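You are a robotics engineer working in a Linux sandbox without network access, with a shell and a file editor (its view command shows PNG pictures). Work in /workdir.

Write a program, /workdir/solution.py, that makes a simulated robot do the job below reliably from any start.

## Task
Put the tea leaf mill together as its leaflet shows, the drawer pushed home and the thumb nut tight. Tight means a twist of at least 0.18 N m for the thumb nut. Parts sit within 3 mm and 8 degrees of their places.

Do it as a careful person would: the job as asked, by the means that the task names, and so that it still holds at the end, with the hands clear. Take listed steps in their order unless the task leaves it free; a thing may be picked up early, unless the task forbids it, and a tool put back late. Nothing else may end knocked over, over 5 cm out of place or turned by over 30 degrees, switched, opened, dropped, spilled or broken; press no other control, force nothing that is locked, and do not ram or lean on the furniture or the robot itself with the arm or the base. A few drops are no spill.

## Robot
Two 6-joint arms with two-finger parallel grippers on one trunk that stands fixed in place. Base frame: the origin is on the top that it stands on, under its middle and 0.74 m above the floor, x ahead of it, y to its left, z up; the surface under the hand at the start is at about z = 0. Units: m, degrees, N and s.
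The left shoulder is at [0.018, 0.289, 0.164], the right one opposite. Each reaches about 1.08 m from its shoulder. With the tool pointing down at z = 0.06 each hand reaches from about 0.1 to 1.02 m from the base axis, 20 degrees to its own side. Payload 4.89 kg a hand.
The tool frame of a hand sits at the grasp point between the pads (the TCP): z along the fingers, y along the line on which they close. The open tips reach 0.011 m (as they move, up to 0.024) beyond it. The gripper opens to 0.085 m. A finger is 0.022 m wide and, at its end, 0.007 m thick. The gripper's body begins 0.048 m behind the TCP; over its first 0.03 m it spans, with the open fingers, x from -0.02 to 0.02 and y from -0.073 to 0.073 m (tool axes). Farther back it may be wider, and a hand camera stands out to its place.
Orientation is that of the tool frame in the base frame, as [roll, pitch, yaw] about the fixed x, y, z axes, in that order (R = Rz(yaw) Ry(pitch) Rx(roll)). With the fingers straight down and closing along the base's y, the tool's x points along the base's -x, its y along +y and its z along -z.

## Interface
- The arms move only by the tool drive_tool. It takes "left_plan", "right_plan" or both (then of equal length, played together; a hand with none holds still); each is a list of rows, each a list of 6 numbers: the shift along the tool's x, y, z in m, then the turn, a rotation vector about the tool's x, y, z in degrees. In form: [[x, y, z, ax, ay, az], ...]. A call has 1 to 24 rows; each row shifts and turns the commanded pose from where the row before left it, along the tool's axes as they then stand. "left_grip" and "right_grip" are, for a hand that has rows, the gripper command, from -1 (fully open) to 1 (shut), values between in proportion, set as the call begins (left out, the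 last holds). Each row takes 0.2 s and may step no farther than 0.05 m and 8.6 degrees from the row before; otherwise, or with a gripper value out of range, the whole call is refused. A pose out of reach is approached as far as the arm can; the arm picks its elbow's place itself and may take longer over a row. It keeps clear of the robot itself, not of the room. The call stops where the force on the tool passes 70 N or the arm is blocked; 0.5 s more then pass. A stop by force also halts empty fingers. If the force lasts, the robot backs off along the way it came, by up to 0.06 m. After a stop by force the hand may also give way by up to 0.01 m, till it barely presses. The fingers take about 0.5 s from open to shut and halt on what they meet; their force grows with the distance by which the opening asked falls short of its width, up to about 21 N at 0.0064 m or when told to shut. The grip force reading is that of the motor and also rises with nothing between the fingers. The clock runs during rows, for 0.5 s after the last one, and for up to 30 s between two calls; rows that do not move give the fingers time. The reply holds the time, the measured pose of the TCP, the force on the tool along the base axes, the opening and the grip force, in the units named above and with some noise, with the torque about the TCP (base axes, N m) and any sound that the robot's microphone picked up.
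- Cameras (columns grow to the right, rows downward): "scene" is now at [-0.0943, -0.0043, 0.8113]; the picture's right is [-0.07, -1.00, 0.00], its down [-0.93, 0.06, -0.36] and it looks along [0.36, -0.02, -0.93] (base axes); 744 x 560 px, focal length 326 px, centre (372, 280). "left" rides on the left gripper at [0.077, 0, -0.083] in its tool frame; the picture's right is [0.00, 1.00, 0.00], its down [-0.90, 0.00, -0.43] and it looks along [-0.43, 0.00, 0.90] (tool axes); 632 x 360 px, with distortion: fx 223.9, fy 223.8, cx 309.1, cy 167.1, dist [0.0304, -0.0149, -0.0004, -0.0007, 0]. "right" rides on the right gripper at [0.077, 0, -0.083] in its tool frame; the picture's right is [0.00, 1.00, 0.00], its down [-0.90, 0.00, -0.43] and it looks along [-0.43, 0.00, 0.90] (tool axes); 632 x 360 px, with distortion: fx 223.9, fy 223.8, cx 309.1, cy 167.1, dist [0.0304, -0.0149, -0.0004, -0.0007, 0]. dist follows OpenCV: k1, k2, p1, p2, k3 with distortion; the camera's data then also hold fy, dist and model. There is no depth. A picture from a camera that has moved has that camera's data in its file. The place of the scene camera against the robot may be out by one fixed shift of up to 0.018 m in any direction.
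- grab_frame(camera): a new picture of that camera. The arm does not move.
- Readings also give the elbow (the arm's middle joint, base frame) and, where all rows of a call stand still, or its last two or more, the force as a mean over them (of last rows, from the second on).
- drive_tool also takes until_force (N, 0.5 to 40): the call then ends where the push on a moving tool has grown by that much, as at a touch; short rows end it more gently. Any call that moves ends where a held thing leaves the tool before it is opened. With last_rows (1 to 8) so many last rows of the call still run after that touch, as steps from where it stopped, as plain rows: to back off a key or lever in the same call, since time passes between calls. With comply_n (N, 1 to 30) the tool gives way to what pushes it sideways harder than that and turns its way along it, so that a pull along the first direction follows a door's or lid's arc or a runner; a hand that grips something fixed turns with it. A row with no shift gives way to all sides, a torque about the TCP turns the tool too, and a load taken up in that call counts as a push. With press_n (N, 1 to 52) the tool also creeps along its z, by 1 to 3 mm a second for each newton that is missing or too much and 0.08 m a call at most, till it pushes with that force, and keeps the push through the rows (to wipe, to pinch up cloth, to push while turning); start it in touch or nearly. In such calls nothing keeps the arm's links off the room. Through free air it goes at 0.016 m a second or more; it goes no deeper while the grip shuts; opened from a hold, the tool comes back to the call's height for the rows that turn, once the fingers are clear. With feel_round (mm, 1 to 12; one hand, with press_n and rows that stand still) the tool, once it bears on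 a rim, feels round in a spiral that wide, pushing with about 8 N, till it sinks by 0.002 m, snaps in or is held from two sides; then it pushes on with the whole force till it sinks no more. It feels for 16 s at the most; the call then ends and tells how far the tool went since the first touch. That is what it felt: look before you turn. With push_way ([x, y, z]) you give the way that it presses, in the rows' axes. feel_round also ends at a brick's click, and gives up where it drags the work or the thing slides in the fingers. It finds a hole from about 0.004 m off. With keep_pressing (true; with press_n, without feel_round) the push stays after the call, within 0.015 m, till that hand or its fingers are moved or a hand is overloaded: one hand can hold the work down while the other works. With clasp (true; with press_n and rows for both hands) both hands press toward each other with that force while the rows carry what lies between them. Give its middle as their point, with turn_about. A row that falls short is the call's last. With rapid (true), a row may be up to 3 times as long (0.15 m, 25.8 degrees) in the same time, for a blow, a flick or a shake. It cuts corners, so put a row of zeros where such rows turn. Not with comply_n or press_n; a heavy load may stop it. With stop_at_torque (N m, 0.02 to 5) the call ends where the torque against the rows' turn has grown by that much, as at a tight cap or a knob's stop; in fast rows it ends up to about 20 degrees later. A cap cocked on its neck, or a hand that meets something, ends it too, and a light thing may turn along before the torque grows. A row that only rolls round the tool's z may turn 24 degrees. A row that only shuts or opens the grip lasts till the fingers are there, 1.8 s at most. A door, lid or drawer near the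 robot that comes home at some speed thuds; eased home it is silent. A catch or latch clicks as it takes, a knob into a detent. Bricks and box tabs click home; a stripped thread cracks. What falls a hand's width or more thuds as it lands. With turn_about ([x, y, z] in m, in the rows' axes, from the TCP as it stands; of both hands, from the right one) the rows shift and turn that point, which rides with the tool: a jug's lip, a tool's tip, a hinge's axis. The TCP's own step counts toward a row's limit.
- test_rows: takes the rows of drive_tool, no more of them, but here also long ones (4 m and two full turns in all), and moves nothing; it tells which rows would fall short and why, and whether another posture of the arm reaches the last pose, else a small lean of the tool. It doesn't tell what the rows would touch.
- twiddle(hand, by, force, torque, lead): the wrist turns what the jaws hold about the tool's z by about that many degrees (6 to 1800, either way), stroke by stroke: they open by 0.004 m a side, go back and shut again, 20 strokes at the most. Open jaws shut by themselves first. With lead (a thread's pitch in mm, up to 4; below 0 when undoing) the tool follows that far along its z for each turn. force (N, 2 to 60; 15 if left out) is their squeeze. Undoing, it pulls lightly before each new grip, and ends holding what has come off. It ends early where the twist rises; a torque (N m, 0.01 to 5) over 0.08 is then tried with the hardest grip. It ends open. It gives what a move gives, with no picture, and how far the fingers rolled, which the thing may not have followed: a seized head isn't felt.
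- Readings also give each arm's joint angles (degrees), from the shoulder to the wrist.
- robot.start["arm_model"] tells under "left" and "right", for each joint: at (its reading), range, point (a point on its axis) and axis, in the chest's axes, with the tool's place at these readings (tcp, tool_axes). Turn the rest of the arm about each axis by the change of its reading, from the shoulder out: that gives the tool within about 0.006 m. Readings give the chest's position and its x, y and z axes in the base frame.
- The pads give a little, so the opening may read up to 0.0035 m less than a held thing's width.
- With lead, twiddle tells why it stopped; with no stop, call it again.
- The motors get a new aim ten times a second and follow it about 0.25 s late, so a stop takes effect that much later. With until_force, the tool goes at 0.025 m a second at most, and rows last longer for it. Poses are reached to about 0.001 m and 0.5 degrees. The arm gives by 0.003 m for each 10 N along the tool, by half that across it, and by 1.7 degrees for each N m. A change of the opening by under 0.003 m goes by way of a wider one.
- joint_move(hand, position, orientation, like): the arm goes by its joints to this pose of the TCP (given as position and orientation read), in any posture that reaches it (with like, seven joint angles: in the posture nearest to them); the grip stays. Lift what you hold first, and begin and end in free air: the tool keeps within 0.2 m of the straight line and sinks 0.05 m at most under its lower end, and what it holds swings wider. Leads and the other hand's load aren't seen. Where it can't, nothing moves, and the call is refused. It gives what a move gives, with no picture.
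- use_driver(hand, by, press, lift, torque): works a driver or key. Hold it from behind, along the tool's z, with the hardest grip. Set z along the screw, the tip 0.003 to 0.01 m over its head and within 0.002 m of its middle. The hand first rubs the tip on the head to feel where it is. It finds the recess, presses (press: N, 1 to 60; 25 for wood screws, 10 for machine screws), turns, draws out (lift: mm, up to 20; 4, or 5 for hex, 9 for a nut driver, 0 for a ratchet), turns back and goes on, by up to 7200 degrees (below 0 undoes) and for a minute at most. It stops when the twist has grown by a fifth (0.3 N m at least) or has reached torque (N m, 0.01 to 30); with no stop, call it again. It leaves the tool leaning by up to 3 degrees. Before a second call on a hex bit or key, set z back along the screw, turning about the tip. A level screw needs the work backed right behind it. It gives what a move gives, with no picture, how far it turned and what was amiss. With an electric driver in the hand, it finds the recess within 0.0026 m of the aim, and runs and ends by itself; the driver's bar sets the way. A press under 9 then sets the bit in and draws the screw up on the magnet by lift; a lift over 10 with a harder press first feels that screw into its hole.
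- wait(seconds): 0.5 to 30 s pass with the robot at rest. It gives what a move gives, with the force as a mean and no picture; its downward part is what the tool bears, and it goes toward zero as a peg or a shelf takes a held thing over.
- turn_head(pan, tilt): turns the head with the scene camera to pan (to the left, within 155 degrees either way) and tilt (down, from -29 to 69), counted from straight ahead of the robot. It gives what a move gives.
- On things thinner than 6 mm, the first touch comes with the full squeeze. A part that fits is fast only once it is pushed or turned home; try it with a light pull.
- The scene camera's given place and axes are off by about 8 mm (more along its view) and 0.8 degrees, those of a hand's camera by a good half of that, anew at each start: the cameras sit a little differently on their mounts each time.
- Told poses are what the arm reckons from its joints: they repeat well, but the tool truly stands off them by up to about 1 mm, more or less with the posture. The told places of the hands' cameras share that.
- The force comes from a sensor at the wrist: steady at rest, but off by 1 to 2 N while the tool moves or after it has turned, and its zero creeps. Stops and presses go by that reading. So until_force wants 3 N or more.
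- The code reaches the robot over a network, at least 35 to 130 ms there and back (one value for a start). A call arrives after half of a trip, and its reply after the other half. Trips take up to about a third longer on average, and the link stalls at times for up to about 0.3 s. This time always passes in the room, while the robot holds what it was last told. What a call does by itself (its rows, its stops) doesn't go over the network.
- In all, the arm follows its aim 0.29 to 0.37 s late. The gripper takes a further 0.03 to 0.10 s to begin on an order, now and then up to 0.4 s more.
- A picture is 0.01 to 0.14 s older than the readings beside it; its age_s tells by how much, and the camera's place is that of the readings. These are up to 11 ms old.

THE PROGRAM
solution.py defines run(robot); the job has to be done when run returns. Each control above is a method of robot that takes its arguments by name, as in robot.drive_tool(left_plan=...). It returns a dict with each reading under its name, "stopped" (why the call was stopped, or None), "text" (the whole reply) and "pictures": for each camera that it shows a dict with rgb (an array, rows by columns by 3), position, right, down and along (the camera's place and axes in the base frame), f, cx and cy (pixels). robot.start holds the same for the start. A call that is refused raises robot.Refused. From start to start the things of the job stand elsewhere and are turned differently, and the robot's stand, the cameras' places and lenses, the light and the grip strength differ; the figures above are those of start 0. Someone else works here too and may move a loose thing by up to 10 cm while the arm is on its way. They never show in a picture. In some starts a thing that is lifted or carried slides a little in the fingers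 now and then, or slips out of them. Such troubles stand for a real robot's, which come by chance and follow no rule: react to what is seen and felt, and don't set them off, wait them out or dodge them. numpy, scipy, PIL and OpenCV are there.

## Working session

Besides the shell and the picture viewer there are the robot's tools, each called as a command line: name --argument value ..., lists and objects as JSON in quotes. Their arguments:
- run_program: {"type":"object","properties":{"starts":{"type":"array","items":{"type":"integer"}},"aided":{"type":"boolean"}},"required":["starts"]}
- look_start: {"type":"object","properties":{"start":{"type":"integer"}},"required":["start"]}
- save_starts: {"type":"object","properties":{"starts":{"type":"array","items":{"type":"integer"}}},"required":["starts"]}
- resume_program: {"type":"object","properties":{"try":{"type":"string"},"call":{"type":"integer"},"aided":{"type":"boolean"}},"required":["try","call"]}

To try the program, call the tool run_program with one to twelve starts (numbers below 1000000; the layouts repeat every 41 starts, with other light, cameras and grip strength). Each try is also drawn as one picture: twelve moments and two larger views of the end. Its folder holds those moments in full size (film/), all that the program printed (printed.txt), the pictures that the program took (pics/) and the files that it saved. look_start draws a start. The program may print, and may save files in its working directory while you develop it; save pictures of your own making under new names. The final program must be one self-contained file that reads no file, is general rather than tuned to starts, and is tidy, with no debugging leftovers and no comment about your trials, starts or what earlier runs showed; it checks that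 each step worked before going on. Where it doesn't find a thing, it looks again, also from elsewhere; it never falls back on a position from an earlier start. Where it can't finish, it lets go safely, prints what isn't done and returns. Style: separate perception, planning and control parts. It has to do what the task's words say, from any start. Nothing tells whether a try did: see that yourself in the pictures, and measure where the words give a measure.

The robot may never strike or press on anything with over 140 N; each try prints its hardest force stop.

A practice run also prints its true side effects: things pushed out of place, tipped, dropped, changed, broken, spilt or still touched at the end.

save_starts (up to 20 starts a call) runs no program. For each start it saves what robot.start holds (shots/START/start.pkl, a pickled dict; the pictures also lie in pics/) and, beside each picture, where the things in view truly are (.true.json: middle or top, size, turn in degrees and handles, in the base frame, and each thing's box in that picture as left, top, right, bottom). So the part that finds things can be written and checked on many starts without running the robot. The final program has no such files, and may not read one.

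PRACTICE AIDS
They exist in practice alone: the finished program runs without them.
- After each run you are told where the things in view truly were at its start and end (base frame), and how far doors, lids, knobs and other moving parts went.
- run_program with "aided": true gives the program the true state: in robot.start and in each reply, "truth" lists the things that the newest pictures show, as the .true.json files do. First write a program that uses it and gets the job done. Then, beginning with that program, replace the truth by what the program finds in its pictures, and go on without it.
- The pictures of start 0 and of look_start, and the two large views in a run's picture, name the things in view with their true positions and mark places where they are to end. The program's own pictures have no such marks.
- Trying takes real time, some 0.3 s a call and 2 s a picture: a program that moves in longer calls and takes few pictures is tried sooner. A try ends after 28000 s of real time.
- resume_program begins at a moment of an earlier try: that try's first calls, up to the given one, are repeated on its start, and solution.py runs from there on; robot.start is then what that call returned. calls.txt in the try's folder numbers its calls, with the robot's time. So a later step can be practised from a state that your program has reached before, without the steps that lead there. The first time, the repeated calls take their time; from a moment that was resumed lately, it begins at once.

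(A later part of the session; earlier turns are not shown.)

View /workdir/m.png

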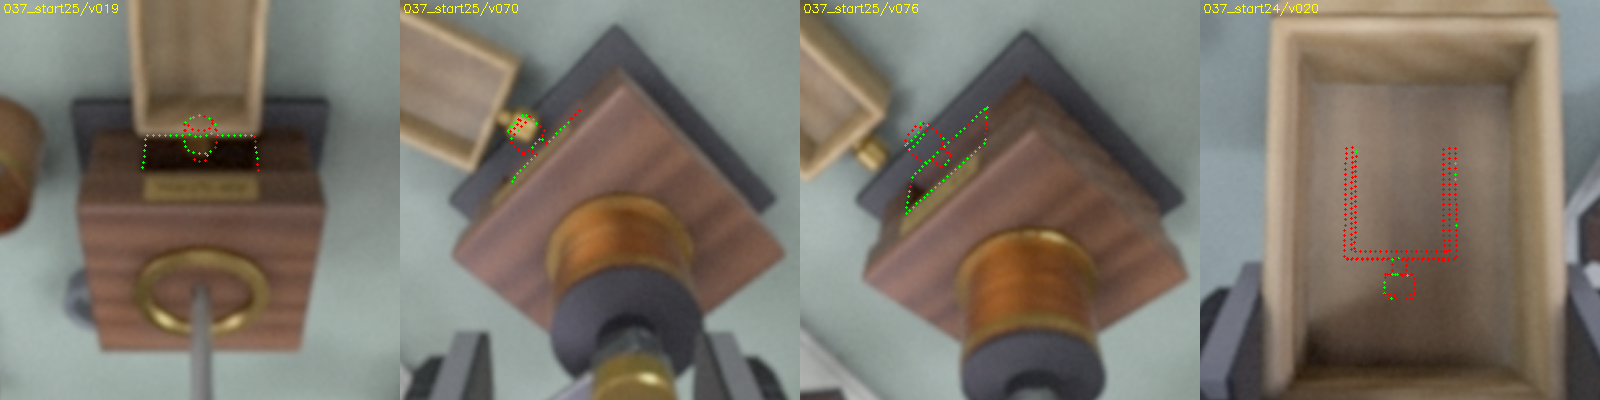

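```bash
cd /workdir; wc -l src/*.py dev/*.py; cat src/a_geometry.py src/b_parts.py
```

```text
   189 src/a_geometry.py
   310 src/b_parts.py
   537 src/c_perception.py
   657 src/d_planning.py
   276 src/e_control.py
   319 src/f_job.py
     7 dev/build.py
    97 dev/bundle.py
    17 dev/crops.py
    42 dev/data.py
     8 dev/ed.py
    12 dev/edges.py
    30 dev/feas.py
    21 dev/fingers.py
    74 dev/fit0.py
    15 dev/fit_mill.py
    26 dev/fit_parts.py
    20 dev/fit_parts2.py
     6 dev/fmt.py
    15 dev/geo.py
    13 dev/kin0.py
    13 dev/lg.py
    21 dev/m_dbg.py
    12 dev/m_dbg2.py
    22 dev/mast.py
    82 dev/mock.py
     6 dev/mont.py
    36 dev/probe_an.py
    15 dev/rect.py
    28 dev/resume.py
     9 dev/show.py
  2288 dev/sol.py
    11 dev/stats0.py
    31 dev/t_att.py
    23 dev/t_cal.py
     8 dev/t_close.py
    31 dev/t_col.py
     9 dev/t_dr.py
    15 dev/t_err.py
    12 dev/t_false.py
    19 dev/t_find.py
    18 dev/t_hold.py
    15 dev/t_insp.py
    17 dev/t_kin.py
    15 dev/t_leaf.py
    12 dev/t_nutfit.py
    27 dev/t_nutfit2.py
    10 dev/t_nutv.py
    12 dev/t_seat.py
    25 dev/t_seat2.py
    29 dev/t_self.py
    14 dev/t_self2.py
    10 dev/t_self3.py
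    20 dev/t_track.py
    27 dev/truth.py
    52 dev/x2.py
    28 dev/x_aid.py
    22 dev/x_c1.py
    20 dev/x_c2.py
    34 dev/x_common.py
    25 dev/x_drop.py
    42 dev/x_e1.py
    26 dev/x_e2.py
    25 dev/x_e3.py
    29 dev/x_e4.py
    12 dev/x_e5.py
    27 dev/x_e6.py
    14 dev/x_e7.py
    20 dev/x_e8.py
   116 dev/x_log.py
    28 dev/x_probe.py
  6153 total
import itertools
from dataclasses import dataclass, field, replace
from functools import cache, cached_property

import cv2
import numpy as np
from scipy.sparse.csgraph import dijkstra
from scipy.spatial.transform import Rotation

# =============================================================================
# Geometry: frames and shapes
# =============================================================================

X, Y, Z = range(3)
AXES = np.eye(3)
UP = AXES[Z]


def first(options):
    """The first option that is not None, or None."""
    return next((option for option in options if option is not None), None)


def unit(v):
    return v / np.maximum(np.linalg.norm(v, axis=-1, keepdims=True), 1e-12)


def wrap(degrees):
    return (degrees + 180.0) % 360.0 - 180.0


def heading(degrees):
    """The level unit vector at this azimuth."""
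    a = np.radians(degrees)
    return np.stack([np.cos(a), np.sin(a), np.zeros_like(a)], axis=-1)


def azimuth(v):
    return np.degrees(np.arctan2(v[..., 1], v[..., 0]))


def segment_distance(points, a, b):
    along = np.sum((points - a) * (b - a), axis=-1, keepdims=True) / np.sum((b - a) ** 2, axis=-1, keepdims=True)
    return np.linalg.norm(points - a - np.clip(along, 0, 1) * (b - a), axis=-1)


def capsule_distances(points, capsules):
    """From each of the points to each of the capsules (end, end, radius), along a new last axis."""
    a, b, radii = map(np.array, zip(*capsules))
    span = np.sum((b - a) ** 2, axis=1)
    along = points @ (b - a).T - np.sum(a * (b - a), axis=1)
    share = np.clip(along / span, 0, 1)
    square = np.sum(points**2, axis=-1, keepdims=True) - 2 * points @ a.T + np.sum(a**2, axis=1)
    return np.sqrt(np.abs(square + share * (share * span - 2 * along))) - radii


def box_distance(points, low, high):
    out = np.maximum(np.asarray(low) - points, points - np.asarray(high))
    return np.linalg.norm(np.maximum(out, 0), axis=-1) + np.minimum(out.max(axis=-1), 0)


class Frame:
    """A rigid transform: a position and axes (the columns of R)."""

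    def __init__(self, p=(0.0, 0.0, 0.0), R=None):
        self.p = np.array(p, float)
        self.R = np.eye(3) if R is None else np.array(R, float)

    @staticmethod
    def upright(x, y, z=0.0, yaw=0.0):
        return Frame((x, y, z), Rotation.from_euler("z", yaw, degrees=True).as_matrix())

    @staticmethod
    def twist(v):
        """From a shift (m) and a rotation vector (rad)."""
        return Frame(v[:3], cv2.Rodrigues(np.array(v[3:], float))[0])

    def __mul__(self, other):
        return Frame(self.p + self.R @ other.p, self.R @ other.R)

    def __call__(self, points):
        return np.asarray(points) @ self.R.T + self.p

    def local(self, points):
        return (np.asarray(points) - self.p) @ self.R

    def inverse(self):
        return Frame(-self.p @ self.R, self.R.T)

    @property
    def yaw(self):
        return float(azimuth(self.R[:, 0]))

    @property
    def lean(self):
        return float(np.degrees(np.arccos(np.clip(self.R[2, 2], -1.0, 1.0))))


class Shape:
    """A closed triangle mesh with a material on each face."""

    CREASE = np.cos(np.radians(35.0))

    def __init__(self, vertices, faces, materials, pieces=None):
        self.vertices = np.array(vertices, float)
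        self.pieces = pieces or [self.vertices]  # the corners of each of the solids that it is made of
        self.bounds = self.vertices.min(axis=0), self.vertices.max(axis=0)
        self.faces = np.array(faces, int)
        self.materials = np.array(materials)
        a, b, c = self.vertices[self.faces].transpose(1, 0, 2)
        cross = np.cross(b - a, c - a)
        self.areas = np.linalg.norm(cross, axis=1) / 2
        self.normals = unit(cross)
        owner = {(f[i], f[(i + 1) % 3]): n for n, f in enumerate(self.faces.tolist()) for i in range(3)}
        edges = np.array([(i, j, n, owner[j, i]) for (i, j), n in owner.items() if i < j])
        bend = np.sum(self.normals[edges[:, 2]] * self.normals[edges[:, 3]], axis=1)
        edges, bend = edges[bend < 0.99999], bend[bend < 0.99999]
        self.edge_ends, self.edge_faces = edges[:, :2], edges[:, 2:]
        self.creased = bend < self.CREASE

    def __add__(self, other):
        return Shape(np.vstack([self.vertices, other.vertices]),
                     np.vstack([self.faces, other.faces + len(self.vertices)]),
                     np.concatenate([self.materials, other.materials]), self.pieces + other.pieces)

    def at(self, frame):
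        return Shape(frame(self.vertices), self.faces, self.materials, [frame(piece) for piece in self.pieces])

    @cached_property
    def samples(self):
        """Points spread evenly over the outside, with their normals times the area of each, and their materials."""
        count = 500
        face = np.searchsorted(np.cumsum(self.areas), (np.arange(count) + 0.5) / count * self.areas.sum())
        shares = np.random.default_rng(0).dirichlet((1, 1, 1), count)
        points = np.einsum("nk,nkj->nj", shares, self.vertices[self.faces[face]])
        outside = np.zeros(count, bool)
        for eye in unit(np.array([*itertools.product((-1, 1), (-1, 1), (-2, 2)), UP, -UP])):
            facing = self.normals[face] @ eye > 0
            outside |= facing & ~hidden(points - eye, self.vertices[self.faces] - eye)
        face = face[outside]
        return points[outside], self.normals[face] * self.areas.sum() / count, self.materials[face]


def hidden(points, triangles):
    """Which points lie behind a triangle, as seen from the origin."""
    a, b, c = triangles.transpose(1, 0, 2)
    normals = np.cross(b - a, c - a)
    offsets = np.sum(normals * a, axis=1)
    a, b, c, normals, offsets = (v[offsets < 0] for v in (a, b, c, normals, offsets))
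    rays = unit(points)
    inside = (rays @ np.cross(a, b).T <= 0) & (rays @ np.cross(b, c).T <= 0) & (rays @ np.cross(c, a).T <= 0)
    depth = offsets / np.minimum(rays @ normals.T, -1e-15)
    return (inside & (depth < np.linalg.norm(points, axis=1)[:, None] - 0.0008)).any(axis=1)


def sweep(loops, material, hollow):
    """Joins loops of equal length: up the outside, then (if hollow) down the inside."""
    loops = np.array(loops, float)
    count, n = loops.shape[:2]
    faces = []
    for k in range(count if hollow else count - 1):
        low, high = k * n, (k + 1) % count * n
        for i in range(n):
            j = (i + 1) % n
            faces += [(low + i, low + j, high + j), (low + i, high + j, high + i)]
    if not hollow:
        top = (count - 1) * n
        for i in range(1, n - 1):
            faces += [(0, i + 1, i), (top, top + i, top + i + 1)]
    return Shape(loops.reshape(-1, 3) / 1000, faces, [material] * len(faces))


def lathe(material, profile, hollow=True, sides=32):
    """A body of revolution from (radius, height) pairs in mm."""
    rim = heading(np.arange(sides) * 360.0 / sides)
    return sweep([rim * r + UP * z for r, z in profile], material, hollow)


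def rectangle(x0, x1, y0, y1, z):
    return [(x0, y0, z), (x1, y0, z), (x1, y1, z), (x0, y1, z)]


def block(material, x0, x1, y0, y1, z0, z1):
    """A box with these bounds in mm."""
    return sweep([rectangle(x0, x1, y0, y1, z0), rectangle(x0, x1, y0, y1, z1)], material, False)


def square(half, z):
    return rectangle(-half, half, -half, half, z)


# =============================================================================
# The things of the job (lengths of shapes in mm, all others in m)
# =============================================================================


@dataclass(frozen=True)
class Hold:
    """A way to take an upright part between the pads."""

    point: tuple  # in the part's frame: what the pads meet on, and the lowest that they may reach
    width: float
    tilts: tuple  # of the tool, the best first
    yaws: tuple = ()  # of the tool against the part; none where any will do


@dataclass(frozen=True)
class Pinch:
    """A way to take a part that has fallen over: along one of its axes, which must lie level."""

    axis: int
    point: tuple  # in the part's frame: between the middles of the pads
    width: float


@dataclass(frozen=True, eq=False)
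class Thing:
    """Its frame lies in its foot, with z up as it stands in the finished mill."""

    name: str
    shape: Shape
    round: bool = False
    likeness: int = 1  # how many times in a turn it looks much the same
    seat: tuple = ()  # its place in the mill's frame
    preset: float = 0.0  # how far round it is put on, for the nut to drag it back
    release: float = 0.0  # how far over its seat the fingers let go of it
    leeway: float = 0.004  # how far out of its seat it may seem to stand when it is home
    holds: tuple = ()  # to fit it
    spare_holds: tuple = ()  # only to fetch it from an awkward place
    falls: tuple = ()  # how else it may come to lie: turned about which of its axes, and how far
    pinches: tuple = ()
    inner: Frame = Frame()  # the part's own frame in this one

    @property
    def part(self):
        return self

    @property
    def settled(self):
        return self

    @property
    def forms(self):
        """As it stands, and as it may lie."""
        return [self, *(tipped(self, *fall) for fall in self.falls)]

    @property
    def height(self):
        return float(self.shape.bounds[1][Z])

    @property
    def middle(self):
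        return np.mean(self.shape.bounds, axis=0)

    @cached_property
    def radius(self):
        return float(np.linalg.norm((self.shape.vertices - self.middle)[:, :2], axis=1).max())


@dataclass(frozen=True, eq=False)
class Fallen(Thing):
    """A part that is turned about one of its axes. Its frame lies on the table under it."""

    upright: Thing = None
    axis: int = X
    angle: float = 0.0

    @property
    def part(self):
        return self.upright

    @property
    def settled(self):
        """The form in which it comes to rest if it is let go like this."""
        angles = [0, *(angle for axis, angle in self.part.falls if axis == self.axis)]
        return tipped(self.part, self.axis, min(angles, key=lambda angle: abs(angle - self.angle)))


@cache
def tipped(part, axis, angle):
    if angle == 0:
        return part
    turn = Frame.twist(np.r_[0, 0, 0, np.radians(angle) * AXES[axis]]) * Frame(-UP * part.middle)
    inner = Frame(-UP * turn(part.shape.vertices).min(axis=0)) * turn
    still_round = part.round and angle % 180 == 0
    return Fallen(part.name, part.shape.at(inner), still_round, likeness=1 if still_round or part is CRANK else 2,
                  upright=part, axis=axis, angle=angle, inner=inner)


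FACING_FRONT = Rotation.from_euler("x", 90, degrees=True).as_matrix()
ANY_TILT = (0, -32, -50)

# The drawer's slot opens toward the mill's -y; the crank is to point along its +x.
MILL = Thing(
    "leaf mill base",
    block("iron", -65.4, 65.4, -65.4, 65.4, 0, 11.2)
    + block("walnut", -52.7, -29.3, -52.7, 52.7, 11.2, 50.4)
    + block("walnut", 29.3, 52.7, -52.7, 52.7, 11.2, 50.4)
    + block("walnut", -29.3, 29.3, 31, 52.6, 11.2, 50.4)
    + block("walnut", -55.3, 55.3, -55.3, 55.3, 50.4, 75)
    + lathe("brass", [(32.7, 75), (32.7, 80.9), (25.8, 80.9), (25.8, 75)], sides=48)
    + lathe("steel", [(5, 75), (5, 147.5)], hollow=False, sides=16)
    + block("steel", -3.5, 3.5, -3.5, 3.5, 147.5, 158)
    + lathe("steel", [(2.3, 158), (2.3, 170)], hollow=False, sides=16),
    likeness=4, holds=(Hold((0, 0, 0.1485), 0.007, (0,), (0, 90, 180, 270)),))
SPINDLE_TIP, THREAD_LEAD = 0.170, 0.00125
KNOB_HOME = -0.0705  # along the mill's y: the end of the drawer's knob

DRAWER = Thing(
    "powder drawer",
    sweep([rectangle(-27.9, 27.9, -40.3, 34.5, 0), rectangle(-27.9, 27.9, -40.3, 34.5, 34),
           rectangle(-24.7, 24.7, -36.8, 31.8, 34), rectangle(-24.7, 24.7, -36.8, 31.8, 3.1)], "beech", False)
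    + (sweep([rectangle(-25.9, 25.9, -14.9, 14.9, -40.5), rectangle(-27.9, 27.9, -17, 17, -34.5)], "beech", False)
       + lathe("brass", [(3.7, 40.3), (3.7, 48.1), (7.8, 48.5), (7.8, 58.7), (5.9, 60.8)], False, 16)
       ).at(Frame((0, 0, 0.017), FACING_FRONT)),
    likeness=2, seat=(0, -0.010, 0.014), leeway=0.0025,
    holds=(Hold((0, -0.025, 0.008), 0.056, (-32, -42), (-90,)),),
    spare_holds=(*(Hold((0, y, 0.008), 0.056, ANY_TILT, (-90, 90)) for y in (-0.02, 0, 0.02)),
                 *(Hold((0, y, 0.014), 0.004, (0, -20), (0, 180)) for y in (-0.038, 0.038)),
                 *(Hold((x, 0, 0.014), 0.004, (0, -32), (-90, 90)) for x in (-0.026, 0.026))),
    falls=((X, -90), (X, -180), (Y, 90), (Y, -90)),
    pinches=(Pinch(X, (0, 0, 0.017), 0.056), Pinch(Y, (0, 0.036, 0.03), 0.008), Pinch(Z, (0, 0, 0.017), 0.034)))
CONE = Thing(
    "burr cone",
    lathe("ceramic", [(16, 0), (16.1, 9.3), (10.1, 26), (5.2, 26), (5.2, 0)]),
    round=True, seat=(0, 0, 0.075), release=0.0075,
    holds=(Hold((0, 0, 0.002), 0.032, (-32, -42)),),
    spare_holds=(Hold((0, 0, 0.002), 0.032, ANY_TILT),),
    falls=((X, 90), (X, 110), (X, 180)),
    pinches=(Pinch(X, (0, 0, 0.009), 0.032), Pinch(Z, (0, 0, 0.013), 0.026)))
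RING = Thing(
    "burr ring",
    lathe("iron", [(23.7, 0), (23.7, 20), (19.7, 20), (19.7, 0)]),
    round=True, seat=(0, 0, 0.075),
    holds=(Hold((0, 0, 0.008), 0.048, (-32, -42)),),
    spare_holds=(Hold((0, 0, 0.004), 0.048, ANY_TILT),),
    falls=((X, 90),),
    pinches=(Pinch(X, (0, 0, 0.01), 0.048), Pinch(Z, (0, 0, 0.01), 0.02)))
HOPPER = Thing(
    "copper hopper",
    lathe("copper", [(27.6, 0), (27, 19), (28.4, 44), (29.2, 50), (27, 50), (25.4, 19), (24.8, 0)]),
    round=True, seat=(0, 0, 0.081),
    holds=(Hold((0, 0, 0.028), 0.058, (0,)), Hold((0, 0, 0.025), 0.058, (-32,))),
    spare_holds=(Hold((0, 0, 0.025), 0.058, ANY_TILT),),
    falls=((X, 90), (X, 180)),
    pinches=(Pinch(X, (0, 0, 0.028), 0.058), Pinch(Z, (0, 0, 0.025), 0.05)))
LID = Thing(
    "hopper lid",
    lathe("iron", [(23.5, 0), (23.5, 6), (29, 6), (29, 10), (11.4, 11.8), (11.4, 22.8), (5.2, 22.8), (5.2, 0)]),
    round=True, seat=(0, 0, 0.125),
    holds=(Hold((0, 0, 0.014), 0.023, (0, -32)),),
    spare_holds=(Hold((0, 0, 0.014), 0.023, ANY_TILT),),
    falls=((X, 90), (X, 144), (X, 180)),
    pinches=(Pinch(X, (0, 0, 0.008), 0.058), Pinch(Z, (0, 0, 0.011), 0.023)))
CRANK = Thing(
    "mill crank",
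    sweep([square(9.6, 0), square(9.6, 10.8), square(4.3, 10.8), square(4.3, 0)], "steel", True)
    + block("steel", 9.6, 76, -5.5, 5.5, 1, 4.2)
    + lathe("walnut", [(7.8, 6), (10.6, 15.7), (10.6, 30), (8, 35)], False, 16).at(Frame((0.072, 0, 0))),
    seat=(0, 0, 0.147), preset=4.5, leeway=0.006,
    holds=(Hold((0, 0, 0.002), 0.020, (0,), (0, 180)), Hold((0, 0, 0.002), 0.020, (-25,), (180,))),
    spare_holds=(Hold((0, 0, 0.002), 0.020, ANY_TILT, (180,)), Hold((0.072, 0, 0.014), 0.021, ANY_TILT)),
    falls=((X, 90), (X, -90), (Y, -162)),
    pinches=(Pinch(X, (0.072, 0, 0.024), 0.021), Pinch(Y, (0, 0, 0.005), 0.02), Pinch(Z, (0, 0, 0.005), 0.011)))
NUT = Thing(
    "thumb nut",
    lathe("brass", [(8, 0), (8, 3.5), (14, 3.5), (14, 13.4), (13.1, 15), (3.2, 15), (3.2, 0)]),
    round=True, seat=(0, 0, 0.158), release=0.007,
    holds=(Hold((0, 0, 0.005), 0.028, (0,)),),
    spare_holds=(Hold((0, 0, 0.003), 0.028, ANY_TILT),),
    falls=((X, 90), (X, 180)),
    pinches=(Pinch(X, (0, 0, 0.009), 0.028), Pinch(Z, (0, 0, 0.0075), 0.015)))

STEPS = (DRAWER, CONE, RING, HOPPER, LID, CRANK, NUT)  # in the leaflet's order

# The leaflet leans back from its foot line: x points behind it, y along the line.
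LEAFLET_HALF_WIDTH, LEAFLET_TOP, LEAFLET_LEAN, LEAFLET_DEPTH = 0.21, 0.265, 0.134, 0.193
LEAFLET_FACE, LEAFLET_BACK = (sweep([rectangle(x, x + 1, -210, 210, 0), rectangle(134, 135, -210, 210, 265)], "paper", False)
                              for x in (0, 192))
LEAFLET = Thing("leaflet", LEAFLET_FACE + LEAFLET_BACK)

FULL_OPENING = 0.085


def tip_reach(opening):
    """How far the finger tips reach beyond the TCP."""
    return float(np.interp(opening, [0.0, 0.018, 0.030, 0.042, 0.055, 0.068, 0.085],
                           [0.0240, 0.0242, 0.0235, 0.0222, 0.0200, 0.0166, 0.0109]))


@cache
def mill_shape(fitted):
    return sum((part.shape.at(Frame(part.seat)) for part in fitted), MILL.shape)


@dataclass
class Load:
    """A part in a hand. Its frames are given in the tool frame."""

    form: Thing  # the part, as it is to be set down
    hold: Hold | Pinch
    taken: Frame  # how it sat in the hand when the fingers shut
    for_fitting: bool = True  # else it is to be set down again
    looked: Frame = None  # how it then seemed to sit, to the camera
    slip: Frame = Frame()  # how it has moved since
    misses: int = 0  # how often it has failed to go in

    @property
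    def part(self):
        return self.form.part

    @property
    def spoilt(self):
        """Whether it had better be set down and taken anew."""
        change = self.pads.inverse() * self.slip * self.pads
        return self.misses > 1 or change.p[2] < -0.008 or change.lean > 12

    @property
    def in_tool(self):
        return self.slip * self.taken

    @property
    def pads(self):
        """Where the pads bear on it, with y from pad to pad and z along the part's own."""
        up = unit(self.in_tool.R[:, 2] * (1, 0, 1))
        return Frame((0, 0, tip_reach(self.hold.width) - 0.008), np.column_stack([np.cross((0, 1, 0), up), (0, 1, 0), up]))


class Setback(Exception):
    """A step did not go as planned."""


def expect(condition, otherwise):
    if not condition:
        raise Setback(otherwise)
    return condition


class Places(dict):
    """By thing: where it stands or lies by itself."""

    def __missing__(self, thing):
        raise Setback(f"the {thing.name} is not where it was")


@dataclass
class World:
    """What is known of the room. Places are frames in the robot's base frame."""

    wall: float = 0.52  # y of the wall along the table's left edge; at the least, just beyond the left arm's foot
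    table: np.ndarray = None  # its least and its greatest x and y
    places: Places = field(default_factory=Places)
    last_seen: dict = field(default_factory=dict)  # by part: the same, also when it has gone from there
    tumbled: set = field(default_factory=set)  # the parts that may lie any way up
    loads: dict = field(default_factory=dict)  # side: what that hand holds
    fitted: tuple = ()
    nut_tight: bool = False
    front_known: bool = False  # till then, the mill's place may be out by quarter turns
    caution: float = 0.0  # how much wider a berth than usual the arms give each other and the mast

    @property
    def floor(self):
        """The height above which a hand is clear of all that may be moved, or is not found yet."""
        return 0.19 if LEAFLET in self.places else 0.3

    def loose(self, thing):
        return thing not in self.fitted and all(load.part is not thing for load in self.loads.values())

    def form(self, part):
        """The part as it stands or lies; None where its place is not known."""
        return first(thing for thing in self.places if thing.part is part)

    def forget(self, part):
        self.places.pop(self.form(part), None)

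    def put(self, thing, place):
        self.forget(thing.part)
        self.places[thing] = self.last_seen[thing.part] = place

    def unfit(self, part):
        self.fitted = tuple(other for other in self.fitted if other is not part)

    def lose(self, part, point):
        """Notes that a part has fallen from about this point."""
        self.unfit(part)
        self.tumbled.add(part)
        self.last_seen[part] = Frame(point * (1, 1, 0))

    def lost_at_mill(self, part):
        return part in self.tumbled and part in self.last_seen and np.linalg.norm(self.last_seen[part].p - self.places[MILL].p) < 0.13

    def shape(self, thing):
        return mill_shape(self.fitted) if thing is MILL else thing.shape

    def seat(self, part):
        return self.places[MILL] * Frame.upright(*part.seat, part.preset)

    def everything(self):
        return {**self.places, **{part: self.seat(part) for part in self.fitted if MILL in self.places}}
```

```bash
cd /workdir; sed -n 1,420p src/c_perception.py
```

```text
# =============================================================================
# Perception
# =============================================================================


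# How each material differs from the table: hue and its spread (degrees), usual saturation, range of brightness (logs).
MATERIALS = {
    "paper": (-12, 30, 0.10, -0.9, 1.0),
    "ceramic": (-22, 25, 0.11, -0.5, 1.0),
    "steel": (-45, 30, 0.13, -0.9, 1.5),
    "iron": (-55, 30, 0.12, -2.2, -0.2),
    "walnut": (10, 30, 0.40, -1.8, 0.1),
    "beech": (45, 14, 0.42, -1.3, 0.4),
    "copper": (38, 20, 0.60, -2.3, 0.3),
    "brass": (63, 14, 0.55, -1.2, 1.0),
}
GLARING = ("steel", "brass")  # these may shine white


def ramp(values, zero, one):
    return np.clip((values - zero) / (one - zero), 0, 1)


def finger_hulls(opening):
    """Convex point sets that cover what a hand's camera sees of its own gripper, in the tool frame."""
    half, tip = opening / 2, tip_reach(opening)
    hulls = [list(itertools.product((-0.032, 0.032), (-0.04, 0.04), (-0.052, -0.1)))]
    for s, (depth, outline) in itertools.product((-1, 1), (
            (0.0115, [(half + y, tip - z) for y in (0, 0.008) for z in (0, 0.038)]),
            (0.014, [(half + y, tip - z) for y, z in ((0.004, 0.018), (0.012, 0.018), (0, 0.04),
                                                      (-0.004, 0.056), (0.022, 0.05))]),
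            (0.02, [(half, tip - 0.045), (half + 0.022, tip - 0.046), (0.05 + 0.27 * opening, -0.075),
                    (0.012, -0.06), (0.02, -0.09)]))):
        hulls.append([(x, s * y, z) for x in (-depth, depth) for y, z in outline])
    return hulls


def camera_frame(picture):
    axes = np.column_stack([picture["right"], picture["down"], picture["along"]])
    return Frame(picture["position"], Rotation.from_matrix(axes).as_matrix())


class View:
    """A picture of a hand's camera, freed of distortion.

    It is given the hand's frame and opening, the camera's told place on it, and the capsules of the other links.
    """

    def __init__(self, picture, hand, opening, camera, capsules, offset=None):
        self.focal = np.array([picture["f"], picture.get("fy", picture["f"])], float)
        self.centre = np.array([picture["cx"], picture["cy"]], float)
        self.size = np.array(picture["rgb"].shape[1::-1])
        lens = np.array([[self.focal[0], 0, self.centre[0]], [0, self.focal[1], self.centre[1]], [0, 0, 1]])
        maps = cv2.initUndistortRectifyMap(lens, np.array(picture.get("dist", np.zeros(5)), float), None, lens,
                                           tuple(self.size), cv2.CV_32FC1)
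        self.rgb = cv2.remap(np.float32(picture["rgb"]), *maps, cv2.INTER_CUBIC,
                             borderMode=cv2.BORDER_REPLICATE).clip(0, 255)
        self.framed = (np.dstack(maps) > 1).all(axis=2) & (np.dstack(maps) < self.size - 2).all(axis=2)
        self.hand, self.opening, self.told, self.capsules = hand, opening, hand * camera, capsules
        self.aim(offset)

    def aim(self, offset):
        """Sets how the camera truly sits against its told place (None: not known yet), and what the robot hides."""
        self.frame = self.told * (offset or Frame())
        self.calibrated = offset is not None
        fingers = np.zeros(self.size[::-1], np.uint8)
        for hull in finger_hulls(self.opening):
            self.cover(fingers, self.hand(hull))
        spare = 5 if offset else 31
        blocked = cv2.dilate(fingers, np.ones((spare, spare), np.uint8)) > 0
        balls = np.vstack([np.c_[np.linspace(a, b, n), np.full(n, radius + 0.004)] for a, b, radius in self.capsules
                           for n in [2 + int(2 * np.linalg.norm(b - a) / radius)]])
        centres = balls[:, :3] - self.frame.p
        tangent = np.sqrt(np.maximum(np.sum(centres**2, axis=1) - balls[:, 3]**2, 1e-6))
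        links = (self.rays @ centres.T > tangent).any(axis=2)
        self.open = self.framed & ~blocked & ~self.enlarged(links)

    @property
    def rays(self):
        """The directions of a coarse grid of pixels, in the base frame."""
        grid = np.dstack(np.meshgrid(*(np.arange(1.5, n, 4) for n in self.size)))
        return unit(np.dstack([(grid - self.centre) / self.focal, np.ones(grid.shape[:2])])) @ self.frame.R.T

    def enlarged(self, coarse):
        return cv2.resize(np.float32(coarse), tuple(self.size)) > 0.25

    def pixels(self, seen):
        """Of points in the camera's frame."""
        return seen[..., :2] / np.maximum(seen[..., 2:], 0.01) * self.focal + self.centre

    def project(self, points):
        return self.pixels(self.frame.local(points))

    def blur(self, point):
        """How far out it may be in telling where on the table this point is, for the camera's unsteady aim."""
        sight = self.frame.p - point
        return 0.004 * np.linalg.norm(sight) ** 3 / max(sight[2], 0.01) ** 2

    def cover(self, mask, points):
        """Fills the convex outline of the points."""
        cv2.fillConvexPoly(mask, cv2.convexHull(np.int32(self.project(points).round())), 1)

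    def lookup(self, image, pixels):
        """The image's values at these pixels; zero beyond its border."""
        columns, rows = np.moveaxis(np.int32(pixels + 0.5), -1, 0)
        return image[rows.clip(0, self.size[1] - 1), columns.clip(0, self.size[0] - 1)] * (
            (pixels > 0) & (pixels < self.size - 1)).all(axis=-1)

    @cached_property
    def grain(self):
        """The usual step in the root of the colour across a line where there is no edge."""
        smooth = cv2.blur(np.sqrt(self.rgb + 8), (3, 1))
        return float(np.median(np.linalg.norm(smooth[2:] - smooth[:-2], axis=2)[self.open[1:-1]]))

    def on_level(self, z):
        """Where the rays of the coarse grid meet this level; far away for those that do not."""
        rays = self.rays
        return self.frame.p + rays * (self.frame.p[2] - z) / np.maximum(-rays[..., 2:], 1e-3)

    @cached_property
    def colours(self):
        """Hue, saturation and brightness, as they differ from those of the table, which is the greenest large area."""
        red, green, blue = np.moveaxis(np.log(cv2.GaussianBlur(self.rgb, (0, 0), 0.9) + 5), 2, 0)
        logs = np.dstack([red - green, green - blue, (red + green + blue) / 3])
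        ground = self.on_level(0)
        likely = self.open[2::4, 2::4] & (np.abs(ground[..., :2] - (0.33, 0)) < (0.4, 0.5)).all(axis=2)
        spots = logs[2::4, 2::4][likely if likely.sum() > 200 else self.open[2::4, 2::4]]
        spots = spots[spots[:, 2] >= np.percentile(spots[:, 2], 90) - 1.0]
        tries = spots[::len(spots) // 150 + 1]
        alike = np.linalg.norm(tries[:, None, :2] - spots[:, :2], axis=2) < 0.03
        large = alike.sum(axis=1) >= 0.3 * alike.sum(axis=1).max()
        table = np.median(spots[alike[large][tries[large, 0].argmin()]], axis=0)
        for _ in range(3):
            table = np.median(spots[np.linalg.norm(spots[:, :2] - table[:2], axis=1) < 0.03], axis=0)
        logs -= table
        return azimuth(logs), np.hypot(logs[..., 0], logs[..., 1]), logs[..., 2]

    @cached_property
    def evidence(self):
        """By material, for each pixel: 1 where it looks like that, -1 like the table, -0.2 like neither."""
        hue, saturation, brightness = map(np.float32, self.colours)
        maps = {}
        for material, (own_hue, spread, usual, darkest, lightest) in MATERIALS.items():
            like = (ramp(np.abs(wrap(hue - own_hue)), 1.3 * spread, 0.6 * spread)
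                    * ramp(saturation, 0.15 * usual, 0.45 * usual) * ramp(saturation, 3 * usual, 2 * usual)
                    * ramp(brightness, darkest - 0.25, darkest) * ramp(brightness, lightest + 0.25, lightest))
            if material in GLARING:
                like = np.maximum(like, 0.7 * ramp(brightness, 0.15, 0.35))
            maps[material] = ramp(saturation, 0.025, 0.055) * (0.8 + 1.2 * like) - 1
        return maps

    def table_bounds(self):
        """The least and the greatest x and y of the table that it shows."""
        _, saturation, brightness = self.colours
        table = np.uint8((saturation < 0.035) & (brightness > -0.8) & self.open)
        table = cv2.morphologyEx(table, cv2.MORPH_OPEN, np.ones((9, 9), np.uint8))[2::4, 2::4]
        _, labels, sizes, _ = cv2.connectedComponentsWithStats(table)
        points = self.on_level(0)[labels == 1 + sizes[1:, cv2.CC_STAT_AREA].argmax()]
        return np.percentile(points[:, :2], (0.1, 99.9), axis=0)


def outline(view, body, hiders, spacing=2.5):
    """Points on the visible edges of a body, in its own frame, and the edges' normals in the picture."""
    shape, seen = body.shape, view.frame.inverse() * body.place
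    corners = seen(shape.vertices)
    facing = (np.sum((shape.normals @ seen.R.T) * corners[shape.faces[:, 0]], axis=1) < 0)[shape.edge_faces]
    ends = shape.edge_ends[(facing[:, 0] != facing[:, 1]) | facing.all(axis=1) & shape.creased]
    spans = np.diff(view.pixels(corners[ends]), axis=1)[:, 0]
    lengths = np.minimum(np.linalg.norm(spans, axis=1), 400)
    marks = np.arange(spacing / 2, lengths.sum(), spacing)
    edge = np.searchsorted(np.cumsum(lengths), marks)
    share = ((np.cumsum(lengths)[edge] - marks) / lengths[edge])[:, None]
    points = shape.vertices[ends[edge, 0]] * share + shape.vertices[ends[edge, 1]] * (1 - share)
    normals = unit(spans[edge]) @ [[0, 1], [-1, 0]]
    pixels = view.pixels(seen(points))
    shown = (seen(points)[:, 2] > 0.03) & view.lookup(view.open, pixels + 2 * normals) & view.lookup(
        view.open, pixels - 2 * normals)
    for hider in hiders:
        corners = view.frame.local(hider.place(hider.shape.vertices))
        box = view.pixels(corners)
        near = shown & (pixels >= box.min(axis=0)).all(axis=1) & (pixels <= box.max(axis=0)).all(axis=1)
        if near.any():
            shown[near] = ~hidden(seen(points[near]), corners[hider.shape.faces])
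    return points[shown], normals[shown]


def edges_near(view, pixels, normals, reach):
    """Looks along each normal for an edge: its offset in pixels, and its strength against the picture's grain."""
    offsets = np.arange(-reach - 1.25, reach + 1.3, 0.25)
    line = pixels[:, None] + offsets[:, None] * normals[:, None]
    along = (normals @ [[0, -1], [1, 0]])[:, None]
    profile = sum(cv2.remap(view.rgb, np.float32(line + k * along), None, cv2.INTER_CUBIC) for k in (-1, 0, 1)) / 3
    noise = 2 * np.sqrt(profile.mean(axis=(1, 2)) + 8) * (view.grain + 0.04)
    step = np.linalg.norm(profile[:, 8:] - profile[:, :-8], axis=2) / noise[:, None]
    before, peak, after, offsets = step[:, :-2], step[:, 1:-1], step[:, 2:], offsets[5:-5]
    score = np.minimum(peak, 15) * np.exp(-(offsets / reach) ** 2) * ((peak > before) & (peak >= after))
    best = np.arange(len(score)), score.argmax(axis=1)
    bend = np.minimum(before[best] - 2 * peak[best] + after[best], -1e-6)
    found = score[best] > 0
    return (offsets[best[1]] + 0.125 * (before[best] - after[best]) / bend) * found, peak[best] * found


@dataclass
class Body:
    """A shape at a place. Its slack gives the likely errors: along its axes in mm, then about them in degrees."""

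    shape: Shape
    place: Frame
    slack: tuple = (0, 0, 0, 0, 0, 0)
    support: float = 0.0  # the share of its visible outline that was found on edges
    points: int = 0  # how many points of its outline were visible
    colour: float = 0.0  # the mean evidence of the pixels that it covers
    share: float = 0.0  # how much of it can be seen

    @property
    def quality(self):
        return self.colour * self.support**2 * min(self.share / 0.5, 1) * (self.points >= 15)

    @property
    def merit(self):
        """To choose among ways that one thing may lie: the points of its outline that were found, less the others."""
        return self.points * (2 * self.support - 1)


def fit_edges(views, bodies, others=(), reach=0.006, mount_slack=(0,) * 6, view_slack=(0,) * 6):
    """Moves the bodies till their outlines lie on the pictures' edges; the others only hide them.

    The camera's mount, and its place in each view, may give as well. Returns the bodies and the mount's change.
    """
    slacks = [body.slack for body in bodies] + [mount_slack] + [view_slack] * len(views)
    spread = (np.maximum(slacks, 1e-4) * np.repeat([0.001, np.pi / 180], 3)).ravel()
    change = np.zeros((len(slacks), 6))
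    frames, mount = [view.frame for view in views], len(bodies)
    for narrowing in (1, 0.7, 0.45, 0.3, 0.15, 0.05, 0, 0):
        moved = [replace(body, place=body.place * Frame.twist(step), support=0.0, points=0)
                 for body, step in zip(bodies, change)]
        rows, misses, weights = [np.zeros((0, len(spread)))], [np.zeros(0)], [np.zeros(0)]
        for (v, view), (b, body) in itertools.product(enumerate(views, mount + 1), enumerate(moved)):
            view.frame = frames[v - mount - 1] * Frame.twist(change[mount] + change[v])
            points, normals = outline(view, body, [*moved, *others])
            if len(points) < 10:
                continue
            seen = view.frame.local(body.place(points))
            span = np.clip(round(4 * narrowing * reach * view.focal[0] / np.median(seen[:, 2])) / 4, 1.5, 25)
            offsets, strengths = edges_near(view, view.pixels(seen), normals, span)
            pull = normals * view.focal / seen[:, 2:]
            pull = np.c_[pull, -np.sum(pull * seen[:, :2], axis=1) / seen[:, 2]]
            own = pull @ view.frame.R.T @ body.place.R
            row = np.zeros((len(points), len(slacks), 6))
            row[:, b] = np.c_[own, np.cross(points, own)]
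            row[:, mount] = row[:, v] = -np.c_[pull, np.cross(seen, pull)]
            rows.append(row.reshape(len(points), -1) * spread / span)
            misses.append(offsets / span)
            weights.append(np.clip((strengths - 2) / 6, 0, 1))
            body.support += np.sum((strengths > 2.5) & (np.abs(offsets) < 1))
            body.points += len(points)
        rows, misses, weights = np.vstack(rows), np.concatenate(misses), np.concatenate(weights)
        step = np.zeros(len(spread))
        for scale in (1.0, 0.7, 0.5, 0.4, 0.4):
            trust = weights / (1 + ((misses - rows @ step) / scale) ** 2) ** 2
            step = np.linalg.solve(rows.T @ (trust[:, None] * rows) + np.eye(len(step)),
                                   rows.T @ (trust * misses) - change.ravel() / spread)
        change += (step * spread).reshape(-1, 6)
    for view, frame in zip(views, frames):
        view.frame = frame
    return [replace(last, place=body.place * Frame.twist(step), support=last.support / max(last.points, 1))
            for body, last, step in zip(bodies, moved, change)], Frame.twist(change[mount])


def best_place(score, middle, step, reach, yaws):
    """Searches the table round a point, coarse to fine, for the place and yaw with the highest score."""
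    turn = yaws[1] - yaws[0] if len(yaws) > 1 else 0
    for _ in range(4):
        grid = np.arange(-reach, reach + 1) * step
        points = middle + np.array(list(itertools.product(grid, grid, [0.0])))
        scores = np.array([score(points, yaw) for yaw in yaws])
        row, column = np.unravel_index(scores.argmax(), scores.shape)
        yaw, middle = yaws[row], points[column]
        step, turn, reach = step / 2.2, turn / 2.2, 2
        yaws = np.unique(yaw + turn * np.arange(-2, 3))
    return Frame.upright(*middle, yaw)


class Search:
    """Looks in one view for things on the table, first by their colours and then by their edges."""

    GOOD = 0.25  # the least quality of a find

    def __init__(self, view, table, known=()):
        self.view, self.table, self.known = view, table, known
        self.unexplained = view.open.copy()
        for body in known:
            self.unexplained &= ~self.silhouette(body, 1)

    def silhouette(self, body, grown):
        mask = np.zeros(self.unexplained.shape, np.uint8)
        for piece in body.shape.pieces:
            self.view.cover(mask, body.place(piece))
        return cv2.dilate(mask, np.ones((2 * grown + 1,) * 2, np.uint8)) > 0

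    def within(self, points):
        return ((points[..., :2] > self.table[0] + 0.015) & (points[..., :2] < self.table[1] - 0.015)).all(axis=-1)

    def on_table(self, body):
        """Whether a body is within the table's bounds, where nothing else stands, and the table shows round it."""
        middle = body.place(body.shape.vertices.mean(axis=0))
        free = all(box_distance(other.place.local(middle), *other.shape.bounds) > 0.008 for other in self.known)
        band = self.silhouette(body, 8) & ~self.silhouette(body, 2) & self.unexplained
        return self.within(middle) and free and np.sum(self.view.colours[1][band] < 0.05) > 0.4 * band.sum()

    def cover_sum(self, shape, turn, points, images):
        """For the turned shape at each of the points: the images (by material) summed over it, and its apparent area."""
        samples, areas, materials = shape.samples
        spots = points[:, None] + turn(samples)
        sight = self.view.frame.p - spots
        weights = np.maximum(np.sum(areas @ turn.R.T * sight, axis=2), 0) / np.linalg.norm(sight, axis=2) ** 3
        pixels = self.view.project(spots)
        values = np.zeros(weights.shape)
        for material in np.unique(materials):
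            values[:, materials == material] = self.view.lookup(images[material], pixels[:, materials == material])
        return np.sum(values * self.view.lookup(self.unexplained, pixels) * weights, axis=1), weights.sum(axis=1)

    def colour(self, shape, place):
        """The mean evidence for a shape at a place, and the share of it that can be seen."""
        turn, point = Frame(R=place.R), place.p[None]
        (total,), (area,) = self.cover_sum(shape, turn, point, self.view.evidence)
        (seen,), _ = self.cover_sum(shape, turn, point, dict.fromkeys(MATERIALS, self.unexplained))
        return total / max(seen, 1e-9), seen / area

    def seeds(self, thing, near, count=3):
        """Where the thing's colours gather most."""
        view, ground = self.view, self.view.on_level(thing.middle[2])
        allowed = self.within(ground)
        if near is not None:
            allowed &= np.linalg.norm((ground - near.p)[..., :2], axis=2) < 0.13 + thing.radius
        like = np.max([view.evidence[material] for material in np.unique(thing.shape.materials)], axis=0)
        like = cv2.resize(np.maximum(like, 0) * self.unexplained, allowed.shape[::-1], interpolation=cv2.INTER_AREA)
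        heat = cv2.GaussianBlur(like * allowed, (0, 0), 0.12 * thing.radius * view.focal[0] / view.frame.p[2]) * allowed
        for _ in range(count):
            if heat.max() < 0.05:
                return
            seed = ground[np.unravel_index(heat.argmax(), heat.shape)] * (1, 1, 0)
            heat *= np.linalg.norm((ground - seed)[..., :2], axis=2) > 2 * thing.radius
            yield seed

    def refine(self, shape, place, reach):
        """The body that the edges show near this place."""
        along_view = 0.7 if self.view.calibrated else 6
        (body,), _ = fit_edges([self.view], [Body(shape, place, (10, 10, 0.3, 0, 0, 5))], self.known, reach,
                               view_slack=(0.5, 0.5, along_view, 0.1, 0.1, 0.1))
        body.colour, body.share = self.colour(shape, body.place)
        return body

    def turns(self, thing, shape, place, reach, yaw=None):
        """The bodies near this place in all the turns that look much the same; only the nearest to a yaw, if given."""
        pivot = Frame(shape.pieces[0].mean(axis=0) * (1, 1, 0))
        turns = [pivot * Frame.upright(0, 0, 0, turn) * pivot.inverse() for turn in np.arange(0, 360, 360 / thing.likeness)]
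        if yaw is not None:
            turns = [min(turns, key=lambda turn: abs(wrap((place * turn).yaw - yaw)))]
        body = self.refine(shape, place * turns[0], reach)
        return [body, *(self.refine(shape, body.place * turn, reach) for turn in turns[1:])]

    def candidates(self, thing, shape, near=None, yaw=None):
        """For each spot where the thing may be, anywhere or within a shove of the place near: its turns there."""
        centre = Frame(-thing.middle * (1, 1, 0))
        yaws = np.arange(0, 1 if thing.round else 360 / thing.likeness if thing is thing.part else 360, 15.0)
        for seed in self.seeds(thing, near):
            place = best_place(
                lambda points, turn: self.cover_sum(shape, Frame.upright(0, 0, 0, turn) * centre, points, self.view.evidence)[0],
                seed, thing.radius / 4, 4, yaws) * centre
            if np.prod(self.colour(shape, place)) > 0.12:
                yield self.turns(thing, shape, self.refine(shape, place, 0.003 + thing.radius / 12).place, 0.003, yaw)

    def find(self, thing, shape, near=None, yaw=None):
        """The best body for the thing; None where it is not seen."""
        found = [max(bodies, key=lambda body: body.merit) for bodies in self.candidates(thing, shape, near, yaw)]
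        return max((body for body in found if body.quality > self.GOOD and self.on_table(body)),
                   key=lambda body: body.quality, default=None)


def find_leaflet(views):
    """It stands beyond the parts and faces the robot. Returns its place, or None."""
    searches = [Search(view, None) for view in views]
    place = best_place(lambda points, yaw: sum(
        search.cover_sum(LEAFLET_FACE, Frame.upright(0, 0, 0, yaw), points, search.view.evidence)[0] for search in searches),
        np.array([0.5, 0, 0]), 0.035, 9, np.arange(-30.0, 31, 10))
    (body,), _ = fit_edges(views, [Body(LEAFLET_FACE, place, (15, 15, 0, 0, 0, 3))], reach=0.015,
                           view_slack=(4, 4, 5, 0.5, 0.5, 0.5))
    colours, shares = np.transpose([search.colour(LEAFLET_FACE, body.place) for search in searches])
    return body.place if colours @ shares > 0.4 * max(shares.sum(), 0.5) else None


SEARCH_ORDER = (MILL, DRAWER, HOPPER, LID, RING, CRANK, CONE, NUT)  # the large and plain ones first


def bodies_of(world, but=()):
    return [Body(world.shape(thing), place) for thing, place in world.places.items() if thing.part not in but]


def take_in(world, view, held=()):
    """Brings the world up to date with a view, in which the held bodies hide some of it. Returns the parts it shows."""
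    shown = {}
    for part in filter(world.loose, SEARCH_ORDER):
        search = Search(view, world.table, [*bodies_of(world, but=[part]), *held])
        form = world.form(part) or part
        shape, believed = world.shape(form), world.places.get(form)
        yaw = world.last_seen[MILL].yaw if part is MILL and MILL in world.last_seen else None
        colour, share = (0, 0) if believed is None else search.colour(shape, believed)
        body = None
        if share > 0.2:
            bodies = search.turns(form, shape, believed, 0.004 if view.calibrated else 0.012,
                                  None if form is DRAWER else believed.yaw)
            body = max(bodies, key=lambda turned: turned.merit + 10 * (turned is bodies[0]))
        if body is None or body.quality < 0.4:
            bar = body.quality + 0.05 if body else 0.5 if believed else 0
            for other_form in part.forms if part in world.tumbled else [form]:
                other = search.find(other_form, world.shape(other_form), believed, yaw)
                if other and other.quality > bar:
```

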